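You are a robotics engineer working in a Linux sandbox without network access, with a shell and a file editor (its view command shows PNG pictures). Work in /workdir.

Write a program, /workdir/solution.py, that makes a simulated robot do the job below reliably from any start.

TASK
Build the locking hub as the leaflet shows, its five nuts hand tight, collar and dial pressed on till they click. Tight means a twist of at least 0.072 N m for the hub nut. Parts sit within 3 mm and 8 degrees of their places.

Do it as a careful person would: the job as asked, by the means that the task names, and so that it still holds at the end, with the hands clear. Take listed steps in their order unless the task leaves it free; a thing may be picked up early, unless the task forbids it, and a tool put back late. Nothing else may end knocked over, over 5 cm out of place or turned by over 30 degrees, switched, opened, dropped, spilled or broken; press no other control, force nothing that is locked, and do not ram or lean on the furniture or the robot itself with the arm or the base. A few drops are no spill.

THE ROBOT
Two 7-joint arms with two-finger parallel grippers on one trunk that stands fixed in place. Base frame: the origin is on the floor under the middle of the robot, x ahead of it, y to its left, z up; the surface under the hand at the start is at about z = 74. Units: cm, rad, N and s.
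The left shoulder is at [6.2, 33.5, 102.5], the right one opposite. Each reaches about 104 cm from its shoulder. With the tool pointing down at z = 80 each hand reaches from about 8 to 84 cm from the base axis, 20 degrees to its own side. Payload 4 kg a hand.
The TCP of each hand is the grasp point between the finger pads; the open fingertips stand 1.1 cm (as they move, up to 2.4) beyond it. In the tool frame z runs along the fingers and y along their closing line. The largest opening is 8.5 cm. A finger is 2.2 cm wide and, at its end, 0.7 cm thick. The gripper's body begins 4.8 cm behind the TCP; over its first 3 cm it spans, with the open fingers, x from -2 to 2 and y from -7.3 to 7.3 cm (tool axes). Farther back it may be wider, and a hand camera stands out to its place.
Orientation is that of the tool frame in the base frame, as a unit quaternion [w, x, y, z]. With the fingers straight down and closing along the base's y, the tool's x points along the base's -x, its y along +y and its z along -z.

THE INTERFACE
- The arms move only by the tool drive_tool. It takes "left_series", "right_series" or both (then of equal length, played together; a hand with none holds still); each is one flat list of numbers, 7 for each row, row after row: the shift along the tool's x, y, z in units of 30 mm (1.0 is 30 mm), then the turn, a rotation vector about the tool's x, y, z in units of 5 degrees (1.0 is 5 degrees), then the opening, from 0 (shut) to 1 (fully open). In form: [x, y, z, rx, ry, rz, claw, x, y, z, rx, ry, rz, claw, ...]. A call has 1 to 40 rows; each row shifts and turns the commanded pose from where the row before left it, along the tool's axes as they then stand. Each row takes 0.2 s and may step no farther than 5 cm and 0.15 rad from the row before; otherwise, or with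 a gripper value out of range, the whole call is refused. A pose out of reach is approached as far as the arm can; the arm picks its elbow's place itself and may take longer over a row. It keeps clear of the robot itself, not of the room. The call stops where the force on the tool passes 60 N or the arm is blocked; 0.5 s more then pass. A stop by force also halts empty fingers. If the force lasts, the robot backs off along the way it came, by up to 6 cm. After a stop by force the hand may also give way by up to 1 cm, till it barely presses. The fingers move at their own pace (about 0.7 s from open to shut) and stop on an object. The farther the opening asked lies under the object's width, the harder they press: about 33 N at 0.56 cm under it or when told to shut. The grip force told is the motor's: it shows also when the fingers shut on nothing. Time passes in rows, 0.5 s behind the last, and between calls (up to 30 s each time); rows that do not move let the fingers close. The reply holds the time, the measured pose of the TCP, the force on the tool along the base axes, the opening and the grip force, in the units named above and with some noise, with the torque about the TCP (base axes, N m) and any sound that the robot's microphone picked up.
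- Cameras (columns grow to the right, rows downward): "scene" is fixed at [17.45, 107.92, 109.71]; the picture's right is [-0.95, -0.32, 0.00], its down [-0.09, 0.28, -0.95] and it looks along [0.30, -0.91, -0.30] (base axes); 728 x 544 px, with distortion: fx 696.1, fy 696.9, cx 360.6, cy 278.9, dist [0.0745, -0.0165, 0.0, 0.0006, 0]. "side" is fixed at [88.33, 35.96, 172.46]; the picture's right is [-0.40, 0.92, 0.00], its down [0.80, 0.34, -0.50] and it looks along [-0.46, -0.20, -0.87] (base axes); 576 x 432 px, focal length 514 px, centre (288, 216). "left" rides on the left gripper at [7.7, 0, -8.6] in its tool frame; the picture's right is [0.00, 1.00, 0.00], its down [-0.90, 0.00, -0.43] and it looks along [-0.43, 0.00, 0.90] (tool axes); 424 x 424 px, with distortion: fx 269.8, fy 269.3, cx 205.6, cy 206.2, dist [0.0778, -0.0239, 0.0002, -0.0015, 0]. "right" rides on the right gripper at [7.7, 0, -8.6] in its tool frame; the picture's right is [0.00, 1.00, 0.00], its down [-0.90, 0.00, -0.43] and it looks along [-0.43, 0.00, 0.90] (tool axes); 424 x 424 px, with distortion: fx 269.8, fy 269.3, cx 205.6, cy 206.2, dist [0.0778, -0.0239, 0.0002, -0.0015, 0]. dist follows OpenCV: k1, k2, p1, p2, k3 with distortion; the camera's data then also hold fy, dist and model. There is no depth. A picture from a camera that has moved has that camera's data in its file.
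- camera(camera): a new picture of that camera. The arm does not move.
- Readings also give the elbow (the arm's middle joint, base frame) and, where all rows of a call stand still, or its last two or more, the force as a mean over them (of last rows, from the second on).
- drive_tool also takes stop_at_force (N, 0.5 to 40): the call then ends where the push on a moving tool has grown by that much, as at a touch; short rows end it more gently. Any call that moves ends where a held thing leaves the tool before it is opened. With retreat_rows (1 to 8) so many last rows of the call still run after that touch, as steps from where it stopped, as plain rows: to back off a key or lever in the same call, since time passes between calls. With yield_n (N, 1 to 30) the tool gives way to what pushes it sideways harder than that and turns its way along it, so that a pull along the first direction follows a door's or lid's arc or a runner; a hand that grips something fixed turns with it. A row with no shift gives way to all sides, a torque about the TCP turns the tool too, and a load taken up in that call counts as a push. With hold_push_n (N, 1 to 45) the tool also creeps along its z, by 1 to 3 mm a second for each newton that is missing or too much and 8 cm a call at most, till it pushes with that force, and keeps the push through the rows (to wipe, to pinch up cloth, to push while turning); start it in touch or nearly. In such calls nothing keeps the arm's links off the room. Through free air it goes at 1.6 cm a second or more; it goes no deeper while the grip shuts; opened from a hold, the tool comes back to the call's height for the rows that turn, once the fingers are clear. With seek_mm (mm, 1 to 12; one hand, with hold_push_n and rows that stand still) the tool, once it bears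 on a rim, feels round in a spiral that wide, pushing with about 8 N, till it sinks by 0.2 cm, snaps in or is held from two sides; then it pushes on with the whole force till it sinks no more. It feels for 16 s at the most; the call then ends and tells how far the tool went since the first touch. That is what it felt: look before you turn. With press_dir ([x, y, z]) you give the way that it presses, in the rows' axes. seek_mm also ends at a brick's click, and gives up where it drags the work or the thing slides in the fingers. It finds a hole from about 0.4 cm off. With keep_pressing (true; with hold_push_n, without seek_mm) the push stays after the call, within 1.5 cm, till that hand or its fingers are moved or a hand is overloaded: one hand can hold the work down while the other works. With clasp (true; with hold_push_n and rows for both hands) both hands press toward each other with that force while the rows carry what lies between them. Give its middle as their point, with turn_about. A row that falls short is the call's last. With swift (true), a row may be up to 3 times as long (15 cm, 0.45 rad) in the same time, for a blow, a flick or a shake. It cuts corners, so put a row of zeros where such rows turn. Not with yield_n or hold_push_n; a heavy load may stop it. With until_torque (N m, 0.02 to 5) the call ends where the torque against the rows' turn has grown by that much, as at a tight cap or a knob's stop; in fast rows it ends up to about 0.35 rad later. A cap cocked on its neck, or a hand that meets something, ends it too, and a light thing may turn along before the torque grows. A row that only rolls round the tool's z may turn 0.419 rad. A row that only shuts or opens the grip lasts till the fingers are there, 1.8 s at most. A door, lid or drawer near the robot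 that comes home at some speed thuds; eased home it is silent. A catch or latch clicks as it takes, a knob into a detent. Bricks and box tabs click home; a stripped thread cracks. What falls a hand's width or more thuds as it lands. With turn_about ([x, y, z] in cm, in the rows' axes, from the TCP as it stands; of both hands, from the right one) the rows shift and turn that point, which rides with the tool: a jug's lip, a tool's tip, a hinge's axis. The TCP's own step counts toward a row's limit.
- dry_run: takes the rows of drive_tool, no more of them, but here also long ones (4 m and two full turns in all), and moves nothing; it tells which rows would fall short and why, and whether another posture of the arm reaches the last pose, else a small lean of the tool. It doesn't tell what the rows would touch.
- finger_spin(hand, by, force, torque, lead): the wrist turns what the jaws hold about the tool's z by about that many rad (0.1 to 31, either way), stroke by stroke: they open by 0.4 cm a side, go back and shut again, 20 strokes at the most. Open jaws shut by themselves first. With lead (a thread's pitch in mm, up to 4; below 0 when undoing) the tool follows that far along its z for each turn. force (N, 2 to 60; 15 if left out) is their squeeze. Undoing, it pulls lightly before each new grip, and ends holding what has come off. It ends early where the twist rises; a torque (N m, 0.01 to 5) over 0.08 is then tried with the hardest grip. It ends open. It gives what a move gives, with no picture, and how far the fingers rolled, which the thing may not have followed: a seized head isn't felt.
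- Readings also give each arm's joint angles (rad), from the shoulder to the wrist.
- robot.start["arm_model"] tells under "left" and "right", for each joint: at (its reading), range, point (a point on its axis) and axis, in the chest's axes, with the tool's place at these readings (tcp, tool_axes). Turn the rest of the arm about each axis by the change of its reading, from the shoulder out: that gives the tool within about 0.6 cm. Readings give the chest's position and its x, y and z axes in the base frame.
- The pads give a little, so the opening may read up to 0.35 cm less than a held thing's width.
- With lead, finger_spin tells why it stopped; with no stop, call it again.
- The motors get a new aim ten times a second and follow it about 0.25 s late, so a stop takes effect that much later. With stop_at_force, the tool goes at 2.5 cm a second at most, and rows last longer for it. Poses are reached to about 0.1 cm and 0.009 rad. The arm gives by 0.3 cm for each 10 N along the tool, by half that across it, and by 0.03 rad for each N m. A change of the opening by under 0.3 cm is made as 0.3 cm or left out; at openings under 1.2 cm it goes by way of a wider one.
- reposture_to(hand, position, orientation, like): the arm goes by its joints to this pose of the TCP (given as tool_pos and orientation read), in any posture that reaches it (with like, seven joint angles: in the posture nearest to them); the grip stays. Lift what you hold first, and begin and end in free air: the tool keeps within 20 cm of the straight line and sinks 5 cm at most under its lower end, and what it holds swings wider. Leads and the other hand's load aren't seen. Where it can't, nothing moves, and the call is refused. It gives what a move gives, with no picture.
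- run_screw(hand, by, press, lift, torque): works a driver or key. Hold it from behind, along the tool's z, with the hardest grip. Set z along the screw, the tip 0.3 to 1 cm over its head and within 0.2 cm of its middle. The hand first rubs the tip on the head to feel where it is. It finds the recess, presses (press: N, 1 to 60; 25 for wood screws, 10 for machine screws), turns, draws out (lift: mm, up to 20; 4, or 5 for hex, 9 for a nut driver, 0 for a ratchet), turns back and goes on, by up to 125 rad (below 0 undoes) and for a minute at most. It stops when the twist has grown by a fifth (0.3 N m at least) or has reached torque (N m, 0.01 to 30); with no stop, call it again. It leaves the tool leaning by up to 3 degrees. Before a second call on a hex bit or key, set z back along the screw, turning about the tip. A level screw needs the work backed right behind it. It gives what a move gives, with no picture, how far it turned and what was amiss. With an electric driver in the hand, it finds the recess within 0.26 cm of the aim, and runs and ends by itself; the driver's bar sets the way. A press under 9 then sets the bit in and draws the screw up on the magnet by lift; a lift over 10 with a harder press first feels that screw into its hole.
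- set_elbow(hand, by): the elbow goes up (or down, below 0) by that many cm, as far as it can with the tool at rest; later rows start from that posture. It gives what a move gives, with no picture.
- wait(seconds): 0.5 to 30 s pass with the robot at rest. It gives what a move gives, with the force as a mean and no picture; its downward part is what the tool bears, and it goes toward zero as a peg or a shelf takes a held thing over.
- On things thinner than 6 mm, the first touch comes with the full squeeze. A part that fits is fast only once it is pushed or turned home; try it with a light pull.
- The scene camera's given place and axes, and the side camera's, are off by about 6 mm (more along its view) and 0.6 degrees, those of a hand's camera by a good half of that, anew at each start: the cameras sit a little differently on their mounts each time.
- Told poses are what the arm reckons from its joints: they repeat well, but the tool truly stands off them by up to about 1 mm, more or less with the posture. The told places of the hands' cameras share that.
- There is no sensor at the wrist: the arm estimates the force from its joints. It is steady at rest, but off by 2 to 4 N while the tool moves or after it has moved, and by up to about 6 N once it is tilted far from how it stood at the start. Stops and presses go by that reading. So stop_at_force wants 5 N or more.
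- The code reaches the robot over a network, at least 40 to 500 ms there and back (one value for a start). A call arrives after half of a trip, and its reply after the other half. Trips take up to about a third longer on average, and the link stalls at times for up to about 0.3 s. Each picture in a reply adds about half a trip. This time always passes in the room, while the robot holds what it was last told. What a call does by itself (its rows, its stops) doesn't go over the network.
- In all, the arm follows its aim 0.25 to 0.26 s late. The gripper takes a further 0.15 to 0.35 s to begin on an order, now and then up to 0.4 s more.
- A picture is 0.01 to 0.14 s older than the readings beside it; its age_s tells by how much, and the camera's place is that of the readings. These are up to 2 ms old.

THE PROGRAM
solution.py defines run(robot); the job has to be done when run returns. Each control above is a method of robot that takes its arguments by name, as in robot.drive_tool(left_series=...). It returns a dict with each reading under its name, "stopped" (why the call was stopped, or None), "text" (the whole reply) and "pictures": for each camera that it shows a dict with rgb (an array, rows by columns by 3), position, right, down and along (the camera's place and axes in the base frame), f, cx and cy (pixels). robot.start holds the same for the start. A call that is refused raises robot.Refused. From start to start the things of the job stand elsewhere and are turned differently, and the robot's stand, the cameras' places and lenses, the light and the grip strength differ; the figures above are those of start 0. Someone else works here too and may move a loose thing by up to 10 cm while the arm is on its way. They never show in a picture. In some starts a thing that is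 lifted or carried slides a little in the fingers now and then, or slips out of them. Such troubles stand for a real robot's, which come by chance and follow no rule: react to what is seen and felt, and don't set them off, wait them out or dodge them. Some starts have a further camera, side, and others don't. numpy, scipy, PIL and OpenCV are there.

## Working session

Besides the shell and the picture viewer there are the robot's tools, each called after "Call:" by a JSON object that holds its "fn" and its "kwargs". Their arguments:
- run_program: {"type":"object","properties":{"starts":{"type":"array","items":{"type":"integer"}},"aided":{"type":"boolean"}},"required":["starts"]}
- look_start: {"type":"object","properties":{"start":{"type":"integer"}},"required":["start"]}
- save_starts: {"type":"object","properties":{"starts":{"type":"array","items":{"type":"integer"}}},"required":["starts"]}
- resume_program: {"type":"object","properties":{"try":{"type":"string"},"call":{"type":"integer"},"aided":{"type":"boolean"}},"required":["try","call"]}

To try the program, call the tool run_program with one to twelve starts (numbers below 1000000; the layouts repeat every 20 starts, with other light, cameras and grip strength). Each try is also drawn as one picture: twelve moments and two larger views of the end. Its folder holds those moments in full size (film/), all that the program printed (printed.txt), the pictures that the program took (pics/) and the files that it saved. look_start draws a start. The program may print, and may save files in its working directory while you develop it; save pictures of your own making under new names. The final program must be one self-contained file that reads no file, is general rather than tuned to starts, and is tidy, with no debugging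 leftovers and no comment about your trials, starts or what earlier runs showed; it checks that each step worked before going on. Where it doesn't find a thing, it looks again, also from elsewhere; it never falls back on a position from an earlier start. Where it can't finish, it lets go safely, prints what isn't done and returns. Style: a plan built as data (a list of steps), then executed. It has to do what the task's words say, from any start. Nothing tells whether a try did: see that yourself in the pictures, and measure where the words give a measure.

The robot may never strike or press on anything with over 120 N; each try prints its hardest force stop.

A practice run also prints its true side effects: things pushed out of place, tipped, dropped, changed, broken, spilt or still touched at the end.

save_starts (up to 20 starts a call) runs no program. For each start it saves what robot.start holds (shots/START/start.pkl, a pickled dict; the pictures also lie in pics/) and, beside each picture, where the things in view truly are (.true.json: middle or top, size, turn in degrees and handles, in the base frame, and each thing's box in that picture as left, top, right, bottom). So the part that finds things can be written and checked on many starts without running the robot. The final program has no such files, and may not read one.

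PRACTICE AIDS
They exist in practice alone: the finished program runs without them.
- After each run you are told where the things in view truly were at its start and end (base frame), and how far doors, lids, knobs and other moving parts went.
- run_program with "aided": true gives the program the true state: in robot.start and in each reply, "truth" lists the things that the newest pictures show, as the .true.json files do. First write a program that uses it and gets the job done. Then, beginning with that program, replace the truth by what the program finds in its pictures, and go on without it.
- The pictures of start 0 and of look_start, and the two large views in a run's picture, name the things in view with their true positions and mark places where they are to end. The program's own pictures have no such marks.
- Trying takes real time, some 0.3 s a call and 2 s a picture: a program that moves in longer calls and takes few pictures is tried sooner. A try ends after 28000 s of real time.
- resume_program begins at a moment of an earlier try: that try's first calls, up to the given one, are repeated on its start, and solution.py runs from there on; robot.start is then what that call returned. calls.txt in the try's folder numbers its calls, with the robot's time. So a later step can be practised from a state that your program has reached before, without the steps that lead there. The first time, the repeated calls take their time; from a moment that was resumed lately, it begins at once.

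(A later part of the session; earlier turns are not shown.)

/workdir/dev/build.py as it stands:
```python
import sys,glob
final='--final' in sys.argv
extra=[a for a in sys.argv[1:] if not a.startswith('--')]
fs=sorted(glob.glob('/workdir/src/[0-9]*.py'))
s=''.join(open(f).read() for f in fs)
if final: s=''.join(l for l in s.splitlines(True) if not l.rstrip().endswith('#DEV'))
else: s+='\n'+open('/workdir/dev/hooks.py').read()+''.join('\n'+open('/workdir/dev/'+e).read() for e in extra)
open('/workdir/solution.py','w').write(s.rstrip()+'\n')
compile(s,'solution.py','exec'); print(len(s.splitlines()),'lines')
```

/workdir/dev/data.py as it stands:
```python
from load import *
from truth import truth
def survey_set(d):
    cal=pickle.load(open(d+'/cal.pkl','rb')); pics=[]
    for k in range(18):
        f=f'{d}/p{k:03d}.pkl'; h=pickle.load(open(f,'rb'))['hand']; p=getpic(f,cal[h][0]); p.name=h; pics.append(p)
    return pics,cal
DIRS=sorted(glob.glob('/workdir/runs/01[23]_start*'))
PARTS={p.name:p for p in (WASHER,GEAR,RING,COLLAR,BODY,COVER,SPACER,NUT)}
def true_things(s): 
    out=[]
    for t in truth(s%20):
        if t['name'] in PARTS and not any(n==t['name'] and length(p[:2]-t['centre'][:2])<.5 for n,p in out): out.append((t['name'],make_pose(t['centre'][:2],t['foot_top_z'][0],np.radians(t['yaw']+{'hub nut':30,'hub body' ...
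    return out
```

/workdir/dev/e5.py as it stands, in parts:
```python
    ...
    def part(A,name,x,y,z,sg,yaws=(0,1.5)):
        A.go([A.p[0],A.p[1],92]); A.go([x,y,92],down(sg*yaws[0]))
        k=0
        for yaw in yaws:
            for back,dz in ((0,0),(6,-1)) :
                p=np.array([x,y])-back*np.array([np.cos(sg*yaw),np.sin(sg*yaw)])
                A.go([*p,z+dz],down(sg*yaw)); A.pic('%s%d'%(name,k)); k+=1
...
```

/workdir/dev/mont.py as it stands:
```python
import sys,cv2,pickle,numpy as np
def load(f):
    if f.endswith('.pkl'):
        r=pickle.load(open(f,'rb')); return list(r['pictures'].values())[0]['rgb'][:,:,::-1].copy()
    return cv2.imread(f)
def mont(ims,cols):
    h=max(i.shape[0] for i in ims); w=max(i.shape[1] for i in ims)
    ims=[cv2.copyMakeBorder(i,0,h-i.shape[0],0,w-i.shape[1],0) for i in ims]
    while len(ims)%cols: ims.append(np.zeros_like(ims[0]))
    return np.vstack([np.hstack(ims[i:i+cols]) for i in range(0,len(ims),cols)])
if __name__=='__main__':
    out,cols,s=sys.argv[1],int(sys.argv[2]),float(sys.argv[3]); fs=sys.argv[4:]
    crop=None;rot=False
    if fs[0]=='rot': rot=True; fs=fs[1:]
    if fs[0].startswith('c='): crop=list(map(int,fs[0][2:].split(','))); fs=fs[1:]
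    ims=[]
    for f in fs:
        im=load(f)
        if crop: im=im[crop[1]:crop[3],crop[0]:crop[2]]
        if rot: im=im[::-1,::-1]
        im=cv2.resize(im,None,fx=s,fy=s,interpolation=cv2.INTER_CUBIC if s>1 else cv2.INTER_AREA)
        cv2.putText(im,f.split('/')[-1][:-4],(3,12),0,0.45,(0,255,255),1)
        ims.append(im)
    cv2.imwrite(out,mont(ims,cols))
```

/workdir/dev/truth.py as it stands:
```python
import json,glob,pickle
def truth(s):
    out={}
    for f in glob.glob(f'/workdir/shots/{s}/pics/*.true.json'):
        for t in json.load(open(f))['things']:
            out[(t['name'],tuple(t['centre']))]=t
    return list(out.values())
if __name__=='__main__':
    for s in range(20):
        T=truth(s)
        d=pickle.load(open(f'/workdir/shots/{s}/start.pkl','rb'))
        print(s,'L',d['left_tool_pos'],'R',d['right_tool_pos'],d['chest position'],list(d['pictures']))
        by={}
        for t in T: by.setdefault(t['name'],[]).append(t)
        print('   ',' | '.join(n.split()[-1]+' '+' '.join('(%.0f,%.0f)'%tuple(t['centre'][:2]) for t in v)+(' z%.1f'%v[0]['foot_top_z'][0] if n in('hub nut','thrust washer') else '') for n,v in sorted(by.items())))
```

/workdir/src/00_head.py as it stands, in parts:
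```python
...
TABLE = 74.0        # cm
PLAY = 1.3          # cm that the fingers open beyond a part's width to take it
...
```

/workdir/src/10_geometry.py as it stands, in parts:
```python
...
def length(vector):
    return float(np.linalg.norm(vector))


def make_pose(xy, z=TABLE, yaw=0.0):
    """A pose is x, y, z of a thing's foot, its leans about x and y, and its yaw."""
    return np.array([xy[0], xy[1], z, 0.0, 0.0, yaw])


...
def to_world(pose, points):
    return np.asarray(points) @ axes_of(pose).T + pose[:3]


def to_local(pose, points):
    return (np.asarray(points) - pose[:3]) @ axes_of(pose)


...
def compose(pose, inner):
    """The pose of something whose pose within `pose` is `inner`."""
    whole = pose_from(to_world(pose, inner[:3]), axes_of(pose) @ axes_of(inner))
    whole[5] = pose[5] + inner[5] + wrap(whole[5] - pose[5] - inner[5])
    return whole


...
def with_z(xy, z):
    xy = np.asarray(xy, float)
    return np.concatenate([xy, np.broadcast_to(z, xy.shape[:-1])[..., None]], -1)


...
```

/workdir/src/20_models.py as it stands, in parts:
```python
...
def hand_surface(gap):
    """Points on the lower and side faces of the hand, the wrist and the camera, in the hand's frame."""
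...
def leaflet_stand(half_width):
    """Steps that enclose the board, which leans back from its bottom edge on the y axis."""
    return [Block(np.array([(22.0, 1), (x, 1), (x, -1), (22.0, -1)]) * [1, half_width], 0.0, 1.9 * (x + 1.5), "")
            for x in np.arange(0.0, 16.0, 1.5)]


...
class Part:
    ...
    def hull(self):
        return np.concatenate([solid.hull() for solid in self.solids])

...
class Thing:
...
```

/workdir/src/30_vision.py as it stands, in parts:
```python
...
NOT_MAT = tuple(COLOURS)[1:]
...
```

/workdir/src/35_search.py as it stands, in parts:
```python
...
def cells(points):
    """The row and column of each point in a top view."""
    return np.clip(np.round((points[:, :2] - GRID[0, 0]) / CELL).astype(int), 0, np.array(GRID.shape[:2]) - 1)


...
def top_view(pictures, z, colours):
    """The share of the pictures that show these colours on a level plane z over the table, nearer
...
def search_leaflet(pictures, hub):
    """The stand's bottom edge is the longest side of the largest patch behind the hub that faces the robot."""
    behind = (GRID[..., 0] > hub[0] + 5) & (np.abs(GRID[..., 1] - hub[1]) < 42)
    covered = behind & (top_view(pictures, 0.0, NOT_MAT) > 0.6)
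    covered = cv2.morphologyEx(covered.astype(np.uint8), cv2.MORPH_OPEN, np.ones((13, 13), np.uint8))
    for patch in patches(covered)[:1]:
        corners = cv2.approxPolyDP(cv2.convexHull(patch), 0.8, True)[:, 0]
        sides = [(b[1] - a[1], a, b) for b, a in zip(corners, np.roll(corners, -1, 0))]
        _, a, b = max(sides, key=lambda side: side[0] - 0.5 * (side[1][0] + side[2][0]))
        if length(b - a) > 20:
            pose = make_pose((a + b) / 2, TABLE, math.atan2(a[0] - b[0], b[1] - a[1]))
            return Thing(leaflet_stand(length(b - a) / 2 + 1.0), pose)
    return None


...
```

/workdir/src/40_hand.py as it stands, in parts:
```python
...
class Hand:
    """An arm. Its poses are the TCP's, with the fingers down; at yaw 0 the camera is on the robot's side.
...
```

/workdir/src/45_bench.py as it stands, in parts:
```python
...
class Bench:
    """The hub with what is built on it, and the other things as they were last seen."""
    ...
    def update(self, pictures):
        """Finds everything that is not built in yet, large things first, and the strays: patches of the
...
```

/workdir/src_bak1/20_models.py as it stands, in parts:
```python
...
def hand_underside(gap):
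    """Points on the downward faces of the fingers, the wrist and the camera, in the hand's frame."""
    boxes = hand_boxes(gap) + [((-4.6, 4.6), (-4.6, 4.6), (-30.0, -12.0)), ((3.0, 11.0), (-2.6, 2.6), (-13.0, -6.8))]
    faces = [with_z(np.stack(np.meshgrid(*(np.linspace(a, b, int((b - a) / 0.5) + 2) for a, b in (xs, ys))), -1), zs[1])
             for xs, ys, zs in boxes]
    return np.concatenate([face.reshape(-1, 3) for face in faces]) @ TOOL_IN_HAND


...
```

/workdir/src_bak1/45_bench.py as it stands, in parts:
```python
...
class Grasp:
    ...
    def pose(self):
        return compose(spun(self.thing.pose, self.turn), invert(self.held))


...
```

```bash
            bench.others.append(Thing(part.solids, pose, part, trust=1.5))

    def hunt(self, step, known):
        """Examines the new and the unexplained patches, then the things that a part may have fallen on."""
        bench = self.bench
        new = [thing for thing in bench.others if thing.part is step.part and not thing.post
               and all(length(thing.pose[:2] - old.pose[:2]) > 0.7 or old.trust > 1 for old in known)]
        bench.others = [thing for thing in bench.others if thing not in new]
        places = [(thing.pose[:3], 2.5) for thing in new]
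        places += [(with_z(patch.mean(0), TABLE), min(np.ptp(patch, axis=0).max() / 2, 4.0) + 2.5) for patch in bench.strays[:5]]
        places += [(bench.hub.pose[:3] + [0, 0, 5.0], 13.0)]
        places += [(thing.pose[:3], 11.0 if thing is bench.rack else 6.0) for thing in bench.others
                   if thing is bench.rack or thing.part in (BODY, COVER, RING, GEAR, DIAL)]
        for place, span in places:
            if bench.lacks(step.part):
                self.examine(step, place, span)

    # ---- handling

    def reach_for(self, things):
        """Brings the open fingers round one of these things; tells for which grasp."""
        grasp = best_grasp(self.bench, things, self.hands, -1.5 if things and things[0].trust <= 1 else 0.1)
        hand, thing = grasp.hand, grasp.thing
        self.make_room(hand, thing.pose)
        hand.opening = grasp.opening
        self.travel(hand, grasp.approach(4.0), hover=True)
        self.inspect(hand, thing, 1.0)
        grasp = best_grasp(self.bench, [thing], [hand], 0.15)
        dbg("grasp", hand.name, grasp.pose, grasp.cost, grasp.held is None, grasp.width)  #DEV
        hand.opening = grasp.opening
        self.travel(hand, grasp.approach(2.0))
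        hand.move(grasp.approach(0.4), touch=8)
        grasp.pose = compose(self.inspect(hand, thing, 0.16), grasp.pose)
        hand.move(grasp.pose, step=0.4, touch=8)
        if hand.pose[2] > grasp.pose[2] + 0.25:
            raise Trouble(f"the fingers met something beside the {thing.part.name}")
        return grasp

    def pick(self, part):
        """Takes up a part of this kind; tells whether the grasp is a proper one."""
        grasp = self.reach_for(self.bench.loose(part))
        hand, proper = grasp.hand, grasp.held is not None
        hand.grip(0.0)
        hand.part, hand.width, hand.held = part, hand.gap, compose(invert(hand.pose), grasp.thing.pose)
        self.bench.take(grasp.thing)
        if not part.width - 0.45 < hand.gap < grasp.width + 0.35:
            hand.width = math.inf
            raise Trouble(f"the fingers shut to {hand.gap:.1f} cm, which does not fit the {part.name}")
        hand.move(raised(hand.pose, 1.5), step=0.5)
        if proper:
            hand.held = np.r_[hand.held[0], grasp.held[1], hand.held[2], grasp.held[3:]]
            self.see_held(hand)
        return proper

    def let_go(self, hand):
        """Opens the fingers a little and draws them straight up."""
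        part, hand.part = hand.part, None
        hand.grip(max(hand.gap, part.width) + 0.7)
        hand.move(raised(hand.pose, part.height + 1.0))

    def set_down(self, hand):
        """Tells where."""
        pose = self.bench.landing(hand)
        place = hand.part.middle(compose(pose, hand.held))
        dbg("landing", pose, compose(pose, hand.held))  #DEV
        self.travel(hand, raised(pose, 1.5))
        hand.move(raised(pose, -0.8), step=0.2, touch=7)
        self.let_go(hand)
        return place

    def fetch(self, step):
        """Ends with the part in a proper grasp; on the way it is moved to more room or stood up if need be."""
        for _ in range(5):
            if self.pick(step.part):
                return self.hand
            lacking = self.bench.lacks(step.part)
            self.examine(step, self.set_down(self.hand), 1.5 + step.part.radius)
            if self.bench.lacks(step.part) == lacking:
                raise Trouble(f"the {step.part.name} is not where it was set down")
        raise Trouble(f"the {step.part.name} does not come to stand upright")

    def offer(self, hand, step, nudge=(0.0, 0.0)):
        """Holds the part just over its mate, in line with it. Returns the hand's pose that would seat it."""
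        part = step.part
        entry, _, seat = part.heights
        site = step.site_near(hand.easy_yaw(hand.hub, 1.3) + hand.held[5] - hand.hub[5] + 0.6 * (part is NUT))

        def hand_pose(hub, height):
            held = hand.held * [1, 1, 1, 0, 0, 1] if part is NUT else hand.held
            return compose(compose(hub, site + [*nudge, height, 0, 0, 0]), invert(held))

        self.make_room(hand, hand.hub)
        self.travel(hand, hand_pose(hand.hub, STUD_TOP + 2.0))
        self.see_held(hand)
        hand.move(hand_pose(hand.hub, entry + 1.2), touch=8)
        picture = self.see_held(hand)
        hub, share = fit([picture], self.bench.hub.solids, hand.hub, [0.1, 0.1, 0.1, 0, 0, 0.005], reaches=(2.5, 1.5, 1.5))
        dbg("hub now", hub - hand.hub, share)  #DEV
        hand.move(hand_pose(hub, entry + 0.6), step=0.3, touch=8)
        hand.move(hand_pose(hub, entry + 0.2), step=0.2, touch=8)
        dbg("miss", hand.pose - hand_pose(hub, entry + 0.2))  #DEV
        return hand_pose(hub, seat)

    def lower(self, hand, target):
        """Slides the part down over its mate, and feels for the way where it catches."""
        hand.move(target, step=0.2, touch=10)
        for _ in range(3):
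            dbg("lowered", hand.pose - target)  #DEV
            if hand.pose[2] < target[2] + 0.3:
                return
            hand.stand(3, hold_push_n=8, seek_mm=3)
            hand.move(raised(hand.pose, target[2] - hand.pose[2]), step=0.2, touch=10)
        raise Trouble(f"the {hand.part.name} does not slide down")

    def press_home(self, hand, step):
        """Presses on the part with both fingertips, harder and harder, till it clicks."""
        gap, height = step.part.pressed
        site = step.site_near(hand.easy_yaw(hand.hub, 1.3) - hand.hub[5])
        on_top = compose(hand.hub, raised(site, step.part.heights[2] + height + fingertip(gap)))
        self.make_room(hand, hand.hub)
        hand.opening = gap
        self.travel(hand, raised(on_top, 4.5))
        for force, pace in ((25, 0.2), (40, 0.2), (40, 0.5)):
            if "snap" in self.sounds:
                break
            hand.move(raised(on_top, 1.2), touch=8)
            hand.move(raised(on_top, 0.5), step=0.3, touch=8)
            hand.move(raised(on_top, -4.0), step=pace, touch=force)
            dbg("press", force, hand.pose - on_top, self.sounds[-1])  #DEV
            hand.move(raised(hand.pose, 1.8), step=0.5)
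        hand.move(raised(hand.pose, 1.5))
        if "snap" not in self.sounds:
            raise Trouble("no click was heard")

    def start_nut(self, hand, step):
        """Turns the nut on the stud's tip, without letting go, till it holds against a light pull."""
        entry, _, seat = NUT.heights
        for nudge in [(0.0, 0.0)] * 2 + list(polar(0.12, 2 * FIFTH * np.arange(5))):
            seated = self.offer(hand, step, nudge)
            hand.move(raised(seated, entry - seat - 1.2), step=0.08, touch=6)
            height = hand.pose[2] - seated[2]
            dbg("touch", hand.pose - seated)  #DEV
            if 0.4 < height < 1.2:
                nut = compose(raised(seated, height - 0.08), hand.held * [1, 1, 0, 0, 0, 0])
                hand.move(compose(spun(nut, -1.2), hand.held * [-1, -1, 0, 0, 0, 0]))
                hand.move(raised(hand.pose, 1.5), step=0.1, touch=7)
                dbg("pulled", hand.pose - nut)  #DEV
                if hand.pose[2] < nut[2] + 0.35:
                    hand.part = None
                    return
        raise Trouble("the nut does not take the thread")

    def tighten(self, hand):
        """Screws the nut down till a fresh grip, at the full twist, no longer turns it."""
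        seated = TABLE + NUT.heights[2] + NUT.grip[3] + fingertip(NUT.width)
        for _ in range(7):
            tight = hand.spin(20, NUT_TORQUE) and float(hand.reply["fingers rolled"]) < 0.5
            dbg("spin", hand.pose - [0, 0, seated, 0, 0, 0], hand.reply["fingers rolled"], hand.reply["stopped"])  #DEV
            if tight or hand.pose[2] < seated - 0.3 or hand.gap < 1.0:
                break
        hand.move(raised(hand.pose, 2.5))
        if not tight:
            raise Trouble("the nut did not come tight")

    def free_hands(self):
        for hand in self.hands:
            try:
                if hand.part and abs(hand.gap - hand.width) < 0.4:
                    self.set_down(hand)
            finally:
                if hand.part:
                    self.let_go(hand)
            if hand.pose[2] < TABLE + 17:
                hand.move(raised(hand.pose, TABLE + 18 - hand.pose[2]), step=2.0)

    def recover(self, step):
        """Frees the hands, looks the table over afresh and hunts for the step's part if it has gone astray."""
        self.free_hands()
        if step.part:
            known = self.bench.others
            self.bench.update(self.survey())
            dbg("strays", *[(patch.mean(0).round(1), len(patch)) for patch in self.bench.strays])  #DEV
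            self.hunt(step, known)


# ----------------------------------------------------------------------------- steps

def find_things(job, step):
    pictures = job.survey()
    hub = search_hub(pictures)
    if hub is None:
        raise Trouble("the hub is not in sight")
    job.bench = Bench(hub)
    for hand in job.hands[::-1]:
        job.calibrate(hand, hub)
    job.bench.hub.pose = np.mean([hand.hub for hand in job.hands], 0)
    job.bench.update(pictures)
    dbg("things", *[(t.part.name[-6:] if t.part else "-", t.pose[[0, 1, 5]].round(1), round(float(t.trust), 2)) for t in job.bench.others])  #DEV
    dbg("strays", *[(patch.mean(0).round(1), len(patch)) for patch in job.bench.strays])  #DEV


def slide_on(job, step):
    """Slides a part over the shaft or the studs, sees that it has settled, and presses it home if it clicks on."""
    _, release, seat = step.part.heights
    there = job.bench.on_mate(step)
    if there:
        job.bench.take(there)
    else:
        hand = job.fetch(step)
        job.lower(hand, raised(job.offer(hand, step), release - seat))
        job.let_go(hand)
        job.see_seated(hand, step, 0.45)
    if step.part.pressed:
        job.press_home(job.hand, step)
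    job.bench.build(step)


def screw_on(job, step):
    there = job.bench.on_mate(step)
    if there:
        job.reach_for([there])
        job.bench.take(there)
    else:
        job.start_nut(job.fetch(step), step)
    job.tighten(job.hand)
    job.see_seated(job.hand, step, 0.35)
    job.bench.build(step)


@dataclass(frozen=True, eq=False)
class Step:
    title: str
    action: object
    part: Part = None
    site: np.ndarray = None     # in the hub's frame

    def site_near(self, yaw):
        """The site, turned as near to this yaw as the studs or the dial's bar allow."""
        period = math.pi if self.part is DIAL else FIFTH
        return spun(self.site, period * round((yaw - self.site[5]) / period))


ON_SHAFT, ON_STUD = make_pose((0.0, 0.0), 0.0), [make_pose(stud, 0.0) for stud in STUDS]
PLAN = [
    Step("find the hub and the parts", find_things),
    Step("thrust washer onto the shaft", slide_on, WASHER, ON_SHAFT),
    Step("drive gear onto the shaft", slide_on, GEAR, ON_SHAFT),
    Step("clutch ring onto the gear", slide_on, RING, ON_SHAFT),
    Step("retaining collar onto the shaft, till it clicks", slide_on, COLLAR, ON_SHAFT),
    Step("hub body over the studs", slide_on, BODY, ON_SHAFT),
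    Step("hub cover over the studs", slide_on, COVER, ON_SHAFT),
    *[Step(f"spacer onto stud {k + 1}", slide_on, SPACER, ON_STUD[k]) for k in range(5)],
    *[Step(f"nut onto stud {k + 1}, hand tight", screw_on, NUT, ON_STUD[k]) for k in (0, 2, 4, 1, 3)],
    Step("dial into the cover, till it clicks", slide_on, DIAL, spun(ON_SHAFT, math.pi / 2)),
]


def carry_out(job, step, refused):
    job.sounds.clear()
    for attempt in range(ATTEMPTS):
        try:
            if attempt:
                job.recover(step)
            stamp(job, step)  #DEV
            step.action(job, step)
            return True
        except (Trouble, refused) as trouble:
            print(f"{step.title}: {trouble}")
            stamp(job, step, trouble)  #DEV
    return False


def run(robot):
    job = Job(robot)
    left = list(PLAN)
    left = resume(job, left)  #DEV
    while left and carry_out(job, left[0], robot.Refused):
        left.pop(0)
    try:
        job.free_hands()
        for hand in job.hands:
            job.park(hand)
    except (Trouble, robot.Refused) as trouble:
        print(f"clear the hands: {trouble}")
    print("Not done: " + "; ".join(step.title for step in left) if left else "The hub is built.")
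E
python - <<'E'
s=open('/workdir/dev/hooks.py').read()
s=s.replace("hands=[(h.mount,h.hub,h.sounds,h.opening) for h in job.hands]","hands=[(h.mount,h.hub,None,h.opening) for h in job.hands]").replace("rack=b.rack_pose,","")
s=s.replace("h.mount,h.hub,h.sounds,h.opening=m,hub,aim,o","h.mount,h.hub,h.opening=m,hub,o").replace(" b.rack_pose=B['rack'];","")
s=s.replace("        b.others.append(t)","        if isinstance(x,str): b.rack=t\n        b.others.append(t)")
s=s.replace("T=reply.get('truth')","T=_TRUTH[0]=reply.get('truth')").replace("_N=[0];","_TRUTH=[None]; _N=[0];")
s+='''
def pack_things(things): return [(t.part and t.part.name,t.pose,None if t.part else 'rack' if t.solids is RACK else ('hub',[(type(s).__name__,s.__dict__) for s in t.solids])) for t in things]
def note_search(step,hand,pictures,things,place,span,pose,share):
    T=[t for t in _TRUTH[0] or [] if t['name']==step.part.name]; c=to_world(pose,[0,0,step.part.height/2])
    t=min(T,key=lambda t:length(t['centre']-c),default=None)
    dbg('search',step.part.name,np.array(place),span,'found',c,'tilt',round(np.degrees(lean_of(pose))),share,'true',t and (t['centre'],t['tilt']))
    _pickle.dump(dict(part=step.part.name,site=step.site,pics=list(range(_N[0]-len(pictures),_N[0])),things=pack_things(things),place=place,span=span,pose=pose,share=share,hub=hand.hub),open('s%03d.pkl'%_N[0],'wb'))
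'''
open('/workdir/dev/hooks.py','w').write(s)
E
cat > dev/x2.py <<'E'
def run(robot):
    job=Job(robot); rng=np.random.default_rng(int(abs(robot.start['pictures']['scene']['rgb'].astype(int).sum()))%100000)
    carry_out(job,PLAN[0],robot.Refused); b=job.bench
    late=rng.random()<0.4; print('late',late)
    if late:
        for k in (5,6): carry_out(job,PLAN[k],robot.Refused)
    for step in (PLAN[7:10]+PLAN[12:18] if late else [PLAN[k] for k in (1,2,3,4,17,5,6)]):
        try:
            if not job.pick(step.part): print('makeshift')
            h=job.hand; part=step.part; job.make_room(h,b.hub.pose)
            away=h.pose[:2]-b.hub.pose[:2]; away/=length(away); site=compose(b.hub.pose,step.site)[:2]
            xy=site+away*rng.choice([0.2,1,2.5,4,6,8,11])+rng.normal(0,.3,2)
            job.travel(h,compose(make_pose(xy,TABLE+STUD_TOP+2,h.easy_yaw(xy,1.3)+h.held[5]),invert(h.held)),hover=True)
            h.part=None; h.grip(part.width+1.5); h.move(raised(h.pose,6)); h.stand(3)
            old=[t.pose[:2] for t in b.others if t.part is part]
            job.examine(step,b.hub.pose[:3]+[0,0,5],13.0)
            seen=globals().setdefault('SEEN',[])
            T=[t for t in _TRUTH[0] if t['name']==part.name and all(length(o-t['centre'][:2])>1 for o in old+[s for n,s in seen if n==part.name])]
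            for t in T[:1]:
                seen.append((part.name,np.array(t['centre'][:2]))); dbg('dropped',part.name,xy-b.hub.pose[:2],'->',np.array(t['centre'])-b.hub.pose[:3],t['tilt'])
                job.examine(step,np.array(t['centre'])+rng.normal(0,.4,3)*[1,1,0],2.5)
        except (Trouble,robot.Refused) as e:
            print(step.title,e); job.free_hands()
E
rm dev/resume.txt; python dev/build.py x2.py; cat dev/t9.py | head -30
```

```text
1518 lines
import load
from data import *
import time
load.dbg=lambda *a:None
class Rob: pass
for d in DIRS:
    s=int(d[-2:]); pics,cal=survey_set(d); r=Rob(); r.start=pickle.load(open(f'/workdir/shots/{s%20}/start.pkl','rb'))
    hands=[Hand(r,'right'),Hand(r,'left')]
    b=Bench(cal['left'][1]); b.update(pics[:6]); t=time.time(); out=[]
    for st in PLAN[1:]:
        try:
            g=best_grasp(b,b.loose(st.part),hands,.15); b.take(g.thing); room=b.crowding(to_world(g.pose,hand_underside(st.part.width+PLAY)),None)[1]
            if g.makeshift or room<.5 or g.hand.side*g.pose[1]<-5: out.append((st.part.name[-6:],g.hand.name[0],g.pose.round(2),round(room,2),g.makeshift))
        except Trouble as e: out.append((st.part.name,str(e)))
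        b.build(st)
    print(s,*out,'left over',[(t.part.name,t.pose[:2],t.trust) for t in b.others if t.part],round(time.time()-t,1))
```

```bash
cd /workdir/dev && python - <<'E'
s=open('t9.py').read()
s=s.replace("Hand(r,'right'),Hand(r,'left')","Hand(r,'right',[]),Hand(r,'left',[])").replace("hand_underside(st.part.width+PLAY)","hand_surface(round(g.opening,1))").replace("g.makeshift","(g.held is None)").replace("round(time.time()-t,1))","'strays',[(p.mean(0).round(),len(p)) for p in b.strays],round(time.time()-t,1))").replace("room<.5","room<.3")
open('t9.py','w').write(s)
E
python t9.py 2>&1 | sed 's/array//g; s/np.float64//g; s/, dtype=float32//g; s/  */ /g' | cut -c1-330
```

```text
41 ('e gear', 'r', ([26.85, 23.16, 77.46, -0. , 0. , -0.2 ]), (7.22), False) ('ub nut', 'l', ([49.09, 0.68, 76.64, -0. , 0. , 1.7 ]), (0.46), True) ('ub nut', 'l', ([58.1 , 5.6 , 76.64, -0. , 0. , 3.24]), (0.78), True) left over [] strays [] 18.6
42 ('e gear', 'r', ([27.33, 34.66, 77.46, -0. , 0. , -0.2 ]), (6.77), False) left over [] strays [] 2.3
43 ('ub nut', 'l', ([57.56, -2.01, 76.64, -0. , 0. , 3.13]), (0.37), True) left over [] strays [] 11.0
44 ('ub nut', 'l', ([58.94, 21.49, 76.64, -0. , 0. , 4.72]), (0.91), True) ('ub nut', 'l', ([65.08, 0.58, 76.64, -0. , 0. , 1.64]), (0.61), True) left over [] strays [(([84., 34.]), 781)] 8.9
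45 left over [] strays [] 2.1
46 ('ub nut', 'l', ([58.04, -0.01, 76.64, -0. , 0. , 3.16]), (0.91), True) left over [] strays [] 6.2
47 left over [] strays [] 1.9
48 left over [] strays [] 1.9
49 left over [] strays [] 2.1
50 ('collar', 'r', ([29.43, 31.91, 76.48, -0. , 0. , -0.4 ]), (5.86), False) ('ub nut', 'l', ([ 27.84, -26.66, 76.8 , -0. , 0. , 0.28]), (1.5), False) ('ub nut', 'l', ([53.15, 8.25, 76.64, -0. , 0. , 3.05]), (0.85), True) left over [] strays [(([75., 0.]), 1537), (([88., 48.]), 30), (([ 88., -18.]), 26), (([ 88., -15.]), 9)] 3.2
51 left over [] strays [(([ 63., -28.]), 698), (([88., 22.]), 48), (([ 87., -33.]), 27), (([88., 15.]), 12), (([88., 20.]), 12)] 1.7
52 left over [] strays [] 2.0
53 left over [] strays [] 1.9
54 ('ub nut', 'l', ([57.9 , 10.57, 76.64, -0. , 0. , 3.12]), (0.71), True) left over [] strays [] 6.1
55 left over [] strays [] 2.0
56 left over [] strays [(([78., 29.]), 94)] 2.3
57 left over [] strays [] 2.0
58 ('ub nut', 'l', ([62.84, 10.29, 76.64, -0. , 0. , 3.15]), (0.66), True) left over [] strays [] 7.0
59 ('ub nut', 'l', ([ 23.27, -32.54, 76.8 , -0. , 0. , 0.2 ]), (5.24), False) ('dial', 'r', ([ 28.24, -43.52, 76.38, -0.23, 0.1 , -1.98]), (9.0), True) left over [] strays [(([88., 39.]), 36), (([88., 42.]), 15), (([88., 36.]), 12), (([88., 48.]), 12)] 2.3
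60 ('ub nut', 'r', ([37.37, 16.8 , 76.64, -0. , 0. , 0.07]), (0.36), True) left over [] strays [] 11.6
```

```bash
cd /workdir/dev && cat > t11.py <<'E'
import load,sys
from data import *
load.dbg=lambda *a:None
ims=[]
for d in DIRS:
    s=int(d[-2:])
    if str(s) not in sys.argv[1:]: continue
    pics,cal=survey_set(d); b=Bench(cal['left'][1]); b.update(pics[:6])
    v=top_view(pics[:6],0.5,NOT_MAT); im=np.dstack([np.nan_to_num(v,nan=.3)*200]*3).astype(np.uint8)
    for t in [b.hub]+b.others:
        for so in t.solids[:1]: cv2.polylines(im,[cv2.convexHull(cells(to_world(t.pose,so.hull()))[:,::-1].astype(np.int32))],True,(0,0,255))
    for p in b.strays: c=cells(p); im[c[:,0],c[:,1]]=(0,255,0)
    ims.append(im[::-1,::-1].copy())
cv2.imwrite('a.png',mont(ims,3))
E
python t11.py 44 50 51
```

```text
(no output)
```

View /workdir/dev/a.png

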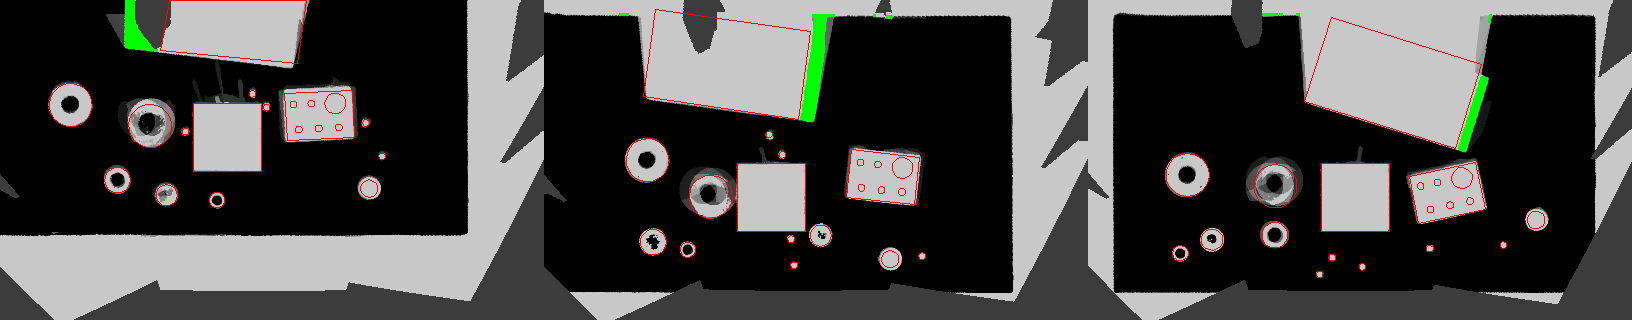

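```bash
cd /workdir && python - <<'E'
def sub(f,a,b,n=1):
    s=open(f).read(); assert s.count(a)>=1,(f,a); open(f,'w').write(s.replace(a,b) if n==0 else s.replace(a,b,n))
sub('src/35_search.py','''            return Thing(leaflet_stand(length(b - a) / 2 + 1.0), pose)''','''            local = to_local(pose, with_z(patch, TABLE))
            edge = local[local[:, 0] < 2.0, 1]
            return Thing(leaflet_stand(np.ptp(edge) / 2 + 1.0), compose(pose, make_pose((0.0, (edge.min() + edge.max()) / 2), 0.0)))''')
E
cd dev; cat > t12.py <<'E'
import load,sys
from data import *
load.dbg=lambda *a:None
for d in DIRS:
    s=int(d[-2:]); pics,cal=survey_set(d); b=Bench(cal['left'][1]); b.update(pics[:6])
    print(s,b.leaflet.pose[[0,1,5]].round(2),round(b.leaflet.solids[0].corners[0,1],1),[(p.mean(0).round().tolist(),len(p)) for p in b.strays])
E
python t12.py; cd ..; python dev/build.py x2.py
```

```text
41 [67.01  8.35 -0.1 ] 21.9 []
42 [65.26  7.07 -0.07] 21.9 []
43 [66.87 -4.71  0.08] 22.0 []
44 [77.63 10.65 -0.1 ] 17.4 [([84.0, 34.0], 778)]
45 [68.5  12.57 -0.05] 22.3 []
46 [70.26 -0.34 -0.04] 21.9 []
47 [76.13 -4.36 -0.02] 21.9 []
48 [71.13 15.43  0.07] 22.4 []
49 [64.5   7.61  0.01] 21.9 []
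50 [64.58 21.58 -0.14] 22.4 [([88.0, 48.0], 27), ([88.0, -18.0], 26), ([88.0, -5.0], 21), ([88.0, -3.0], 18), ([88.0, -15.0], 9)]
51 [60.31 -6.13 -0.3 ] 22.4 [([88.0, 22.0], 48), ([88.0, 18.0], 18), ([88.0, 15.0], 12), ([88.0, 20.0], 12)]
52 [75.01  3.81 -0.13] 21.9 []
53 [72.78 13.28  0.08] 22.3 []
54 [71.01  8.23 -0.07] 22.0 []
55 [70.36 13.6  -0.05] 22.3 []
56 [76.63  6.74  0.01] 20.3 [([78.0, 29.0], 94)]
57 [63.25  6.84  0.04] 21.9 []
58 [76.03  1.38 -0.1 ] 21.9 []
59 [65.26  0.45  0.05] 21.8 [([88.0, 39.0], 36), ([88.0, 42.0], 15), ([88.0, 36.0], 12), ([88.0, 48.0], 12)]
60 [69.49 15.56 -0.11] 22.3 []
1520 lines
```

```bash
cd /workdir && ls && ls src dev runs && wc -l src/*.py && cat dev/build.py dev/hooks.py dev/x2.py
```

```text
dev
pics
runs
shots
solution.py
src
src_bak0
src_bak1
start0
dev:
a.png
b.png
ba0.py
build.py
c.png
d.png
data.py
dims.py
dims2.py
dims3.py
e1.py
e10.py
e11.py
e2.py
e3.py
e4.py
e5.py
e6.py
e7.py
e8.py
e9.py
geo.py
hooks.py
hubfit0.pkl
hubfit1.pkl
lib0.py
lib1.py
load.py
mont.py
sl.py
st.py
t1.py
t10.py
t11.py
t12.py
t2.py
t3.py
t4.py
t5.py
t6.py
t7.py
t8.py
t9.py
tr.py
truth.py
up.py
v.py
x1.py
x2.py

runs:
002_start0
003_start0
004_start0
005_start21
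005_start22
005_start23
005_start24
005_start25
005_start26
005_start27
005_start28
005_start29
005_start31
005_start34
005_start39
006_start0
006_start20
006_start40
007_start0
008_start0
009_start0
010_start0
011_start0
012_start41
012_start42
012_start43
012_start44
012_start45
012_start46
012_start47
012_start48
012_start49
012_start50
012_start51
012_start52
013_start53
013_start54
013_start55
013_start56
013_start57
013_start58
013_start59
013_start60
014_start61
014_start62
014_start63
015_start62
015_start64
015_start65
015_start66
015_start67
015_start68
016_start69
016_start70
016_start71
016_start72
016_start73
016_start74
016_start75
016_start76
016_start77
016_start78
016_start79
016_start80
017_start75

src:
00_head.py
10_geometry.py
20_models.py
30_vision.py
35_search.py
36_lost.py
40_hand.py
45_bench.py
50_job.py
   17 src/00_head.py
  195 src/10_geometry.py
  152 src/20_models.py
  181 src/30_vision.py
  141 src/35_search.py
   46 src/36_lost.py
  110 src/40_hand.py
  169 src/45_bench.py
  436 src/50_job.py
 1447 total
import sys,glob
final='--final' in sys.argv
extra=[a for a in sys.argv[1:] if not a.startswith('--')]
fs=sorted(glob.glob('/workdir/src/[0-9]*.py'))
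s=''.join(open(f).read() for f in fs)
if final: s=''.join(l for l in s.splitlines(True) if not l.rstrip().endswith('#DEV'))
else: s+='\n'+open('/workdir/dev/hooks.py').read()+''.join('\n'+open('/workdir/dev/'+e).read() for e in extra)
open('/workdir/solution.py','w').write(s.rstrip()+'\n')
compile(s,'solution.py','exec'); print(len(s.splitlines()),'lines')
import pickle as _pickle, os as _os
_TRUTH=[None]; _N=[0]; _CALLS=[0]; _T=[0.0]
np.set_printoptions(suppress=True,linewidth=250,precision=3,legacy='1.25')
_LOG=open('motion.txt','a')
def log(h,options):
    r=h.reply; _CALLS[0]+=1; _T[0]=r['t']
    print('c%d t%.1f'%(_CALLS[0],r['t']),h.name[0],'pose',h.pose,'err',h.pose-getattr(h,'goal',h.pose),'gap',h.gap,'F',r.get(h.name+'_wrist_force'),r.get(h.name+'_grip_force'),'q',r[h.name+'_joint angles'],options,'|',said(r),file=_LOG,flush=True)
def keep(h,reply):
    _CALLS[0]+=1
    shot=dict(reply['pictures'][h.name]); T=_TRUTH[0]=reply.get('truth')
    _pickle.dump(dict(pictures={h.name:shot},hand=h.name,pose=h.pose.copy(),gap=h.gap,mount=h.mount.copy(),t=h.reply['t'],truth=T,hub=h.hub,part=h.part and h.part.name,held=h.held,call=_CALLS[0]),open('p%03d.pkl'%_N[0],'wb'))
    print('c%d   pic'%_CALLS[0],_N[0],file=_LOG,flush=True); _N[0]+=1
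    if T and h.part:
        for t in T:
            if t['name']==h.part.name and length(np.array(t['centre'])-h.pose[:3])<8:
                print('# true in hand',to_local(h.pose,np.array(t['centre']))-[0,0,h.part.height/2],'tilt',t.get('tilt'),'yaw',round(wrap(np.radians(t['yaw'])-h.pose[5]),3),file=_LOG,flush=True)
def dbg(*a):
    print('# [%d]'%(_N[0]-1),*[np.round(x,3) if isinstance(x,(np.ndarray,float,np.floating)) else str(x).replace('array','').replace('  ',' ') for x in a],file=_LOG,flush=True)
def said(r): return ' '.join(l for l in r['text'].split('\n') if not l.startswith(('left_','right_','left j','right j','chest','t:','truth')))[:300]
def stamp(job,step,trouble=None):
    print('## call',_CALLS[0],'t',_T[0],step.title,'TROUBLE %s'%trouble if trouble else '',file=_LOG,flush=True)
    if not trouble:
        idx=lambda st:PLAN.index(st)
        b=job.bench
        S=dict(step=idx(step),calls=_CALLS[0],surveys=job.surveys,hand=job.hands.index(job.hand),hands=[(h.mount,h.hub,None,h.opening) for h in job.hands],
               bench=b and dict(hub=b.hub.pose,built=[idx(s) for s in b.built],others=[(t.part and t.part.name,t.pose,t.trust,t.post,None if t.part else 'rack' if t.solids is RACK else t.solids[0].corners[0,1]) for t in b.others],posts=list(b.posts),bare=np.packbits(b.bare)))
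        _pickle.dump(S,open('state%04d.pkl'%_CALLS[0],'wb'))
def resume(job,left):
    f='/workdir/dev/resume.txt'
    if job.hands[0].robot.start['t']<1 or not _os.path.exists(f): return left
    S=_pickle.load(open(open(f).read().strip(),'rb')); _CALLS[0]=S['calls']; job.surveys=S['surveys']; job.hand=job.hands[S['hand']]
    for h,(m,hub,aim,o) in zip(job.hands,S['hands']): h.mount,h.hub,h.opening=m,hub,o
    B=S['bench']; b=job.bench=Bench(B['hub']); P={p.name:p for p in STOCK}
    for k in B['built']: b.build(PLAN[k])
    for n,pose,tr,post,x in B['others']:
        t=Thing(P[n].solids,pose,P[n],tr,post) if n else Thing(RACK,pose) if isinstance(x,str) else Thing(leaflet_stand(x),pose)
        if not n and not isinstance(x,str): b.leaflet=t
        if isinstance(x,str): b.rack=t
        b.others.append(t)
    b.posts={k:v for k,v in b.posts.items() if k in B['posts']}; b.bare=np.unpackbits(B['bare'])[:GRID[...,0].size].reshape(GRID.shape[:2])>0
    return PLAN[S['step']:]

def pack_things(things): return [(t.part and t.part.name,t.pose,None if t.part else 'rack' if t.solids is RACK else ('hub',[(type(s).__name__,s.__dict__) for s in t.solids])) for t in things]
def note_search(step,hand,pictures,things,place,span,pose,share):
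    T=[t for t in _TRUTH[0] or [] if t['name']==step.part.name]; c=to_world(pose,[0,0,step.part.height/2])
    t=min(T,key=lambda t:length(t['centre']-c),default=None)
    dbg('search',step.part.name,np.array(place),span,'found',c,'tilt',round(np.degrees(lean_of(pose))),share,'true',t and (t['centre'],t['tilt']))
    _pickle.dump(dict(part=step.part.name,site=step.site,pics=list(range(_N[0]-len(pictures),_N[0])),things=pack_things(things),place=place,span=span,pose=pose,share=share,hub=hand.hub),open('s%03d.pkl'%_N[0],'wb'))
def run(robot):
    job=Job(robot); rng=np.random.default_rng(int(abs(robot.start['pictures']['scene']['rgb'].astype(int).sum()))%100000)
    carry_out(job,PLAN[0],robot.Refused); b=job.bench
    late=rng.random()<0.4; print('late',late)
    if late:
        for k in (5,6): carry_out(job,PLAN[k],robot.Refused)
    for step in (PLAN[7:10]+PLAN[12:18] if late else [PLAN[k] for k in (1,2,3,4,17,5,6)]):
        try:
            if not job.pick(step.part): print('makeshift')
            h=job.hand; part=step.part; job.make_room(h,b.hub.pose)
            away=h.pose[:2]-b.hub.pose[:2]; away/=length(away); site=compose(b.hub.pose,step.site)[:2]
            xy=site+away*rng.choice([0.2,1,2.5,4,6,8,11])+rng.normal(0,.3,2)
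            job.travel(h,compose(make_pose(xy,TABLE+STUD_TOP+2,h.easy_yaw(xy,1.3)+h.held[5]),invert(h.held)),hover=True)
            h.part=None; h.grip(part.width+1.5); h.move(raised(h.pose,6)); h.stand(3)
            old=[t.pose[:2] for t in b.others if t.part is part]
            job.examine(step,b.hub.pose[:3]+[0,0,5],13.0)
            seen=globals().setdefault('SEEN',[])
            T=[t for t in _TRUTH[0] if t['name']==part.name and all(length(o-t['centre'][:2])>1 for o in old+[s for n,s in seen if n==part.name])]
            for t in T[:1]:
                seen.append((part.name,np.array(t['centre'][:2]))); dbg('dropped',part.name,xy-b.hub.pose[:2],'->',np.array(t['centre'])-b.hub.pose[:3],t['tilt'])
                job.examine(step,np.array(t['centre'])+rng.normal(0,.4,3)*[1,1,0],2.5)
        except (Trouble,robot.Refused) as e:
            print(step.title,e); job.free_hands()
```

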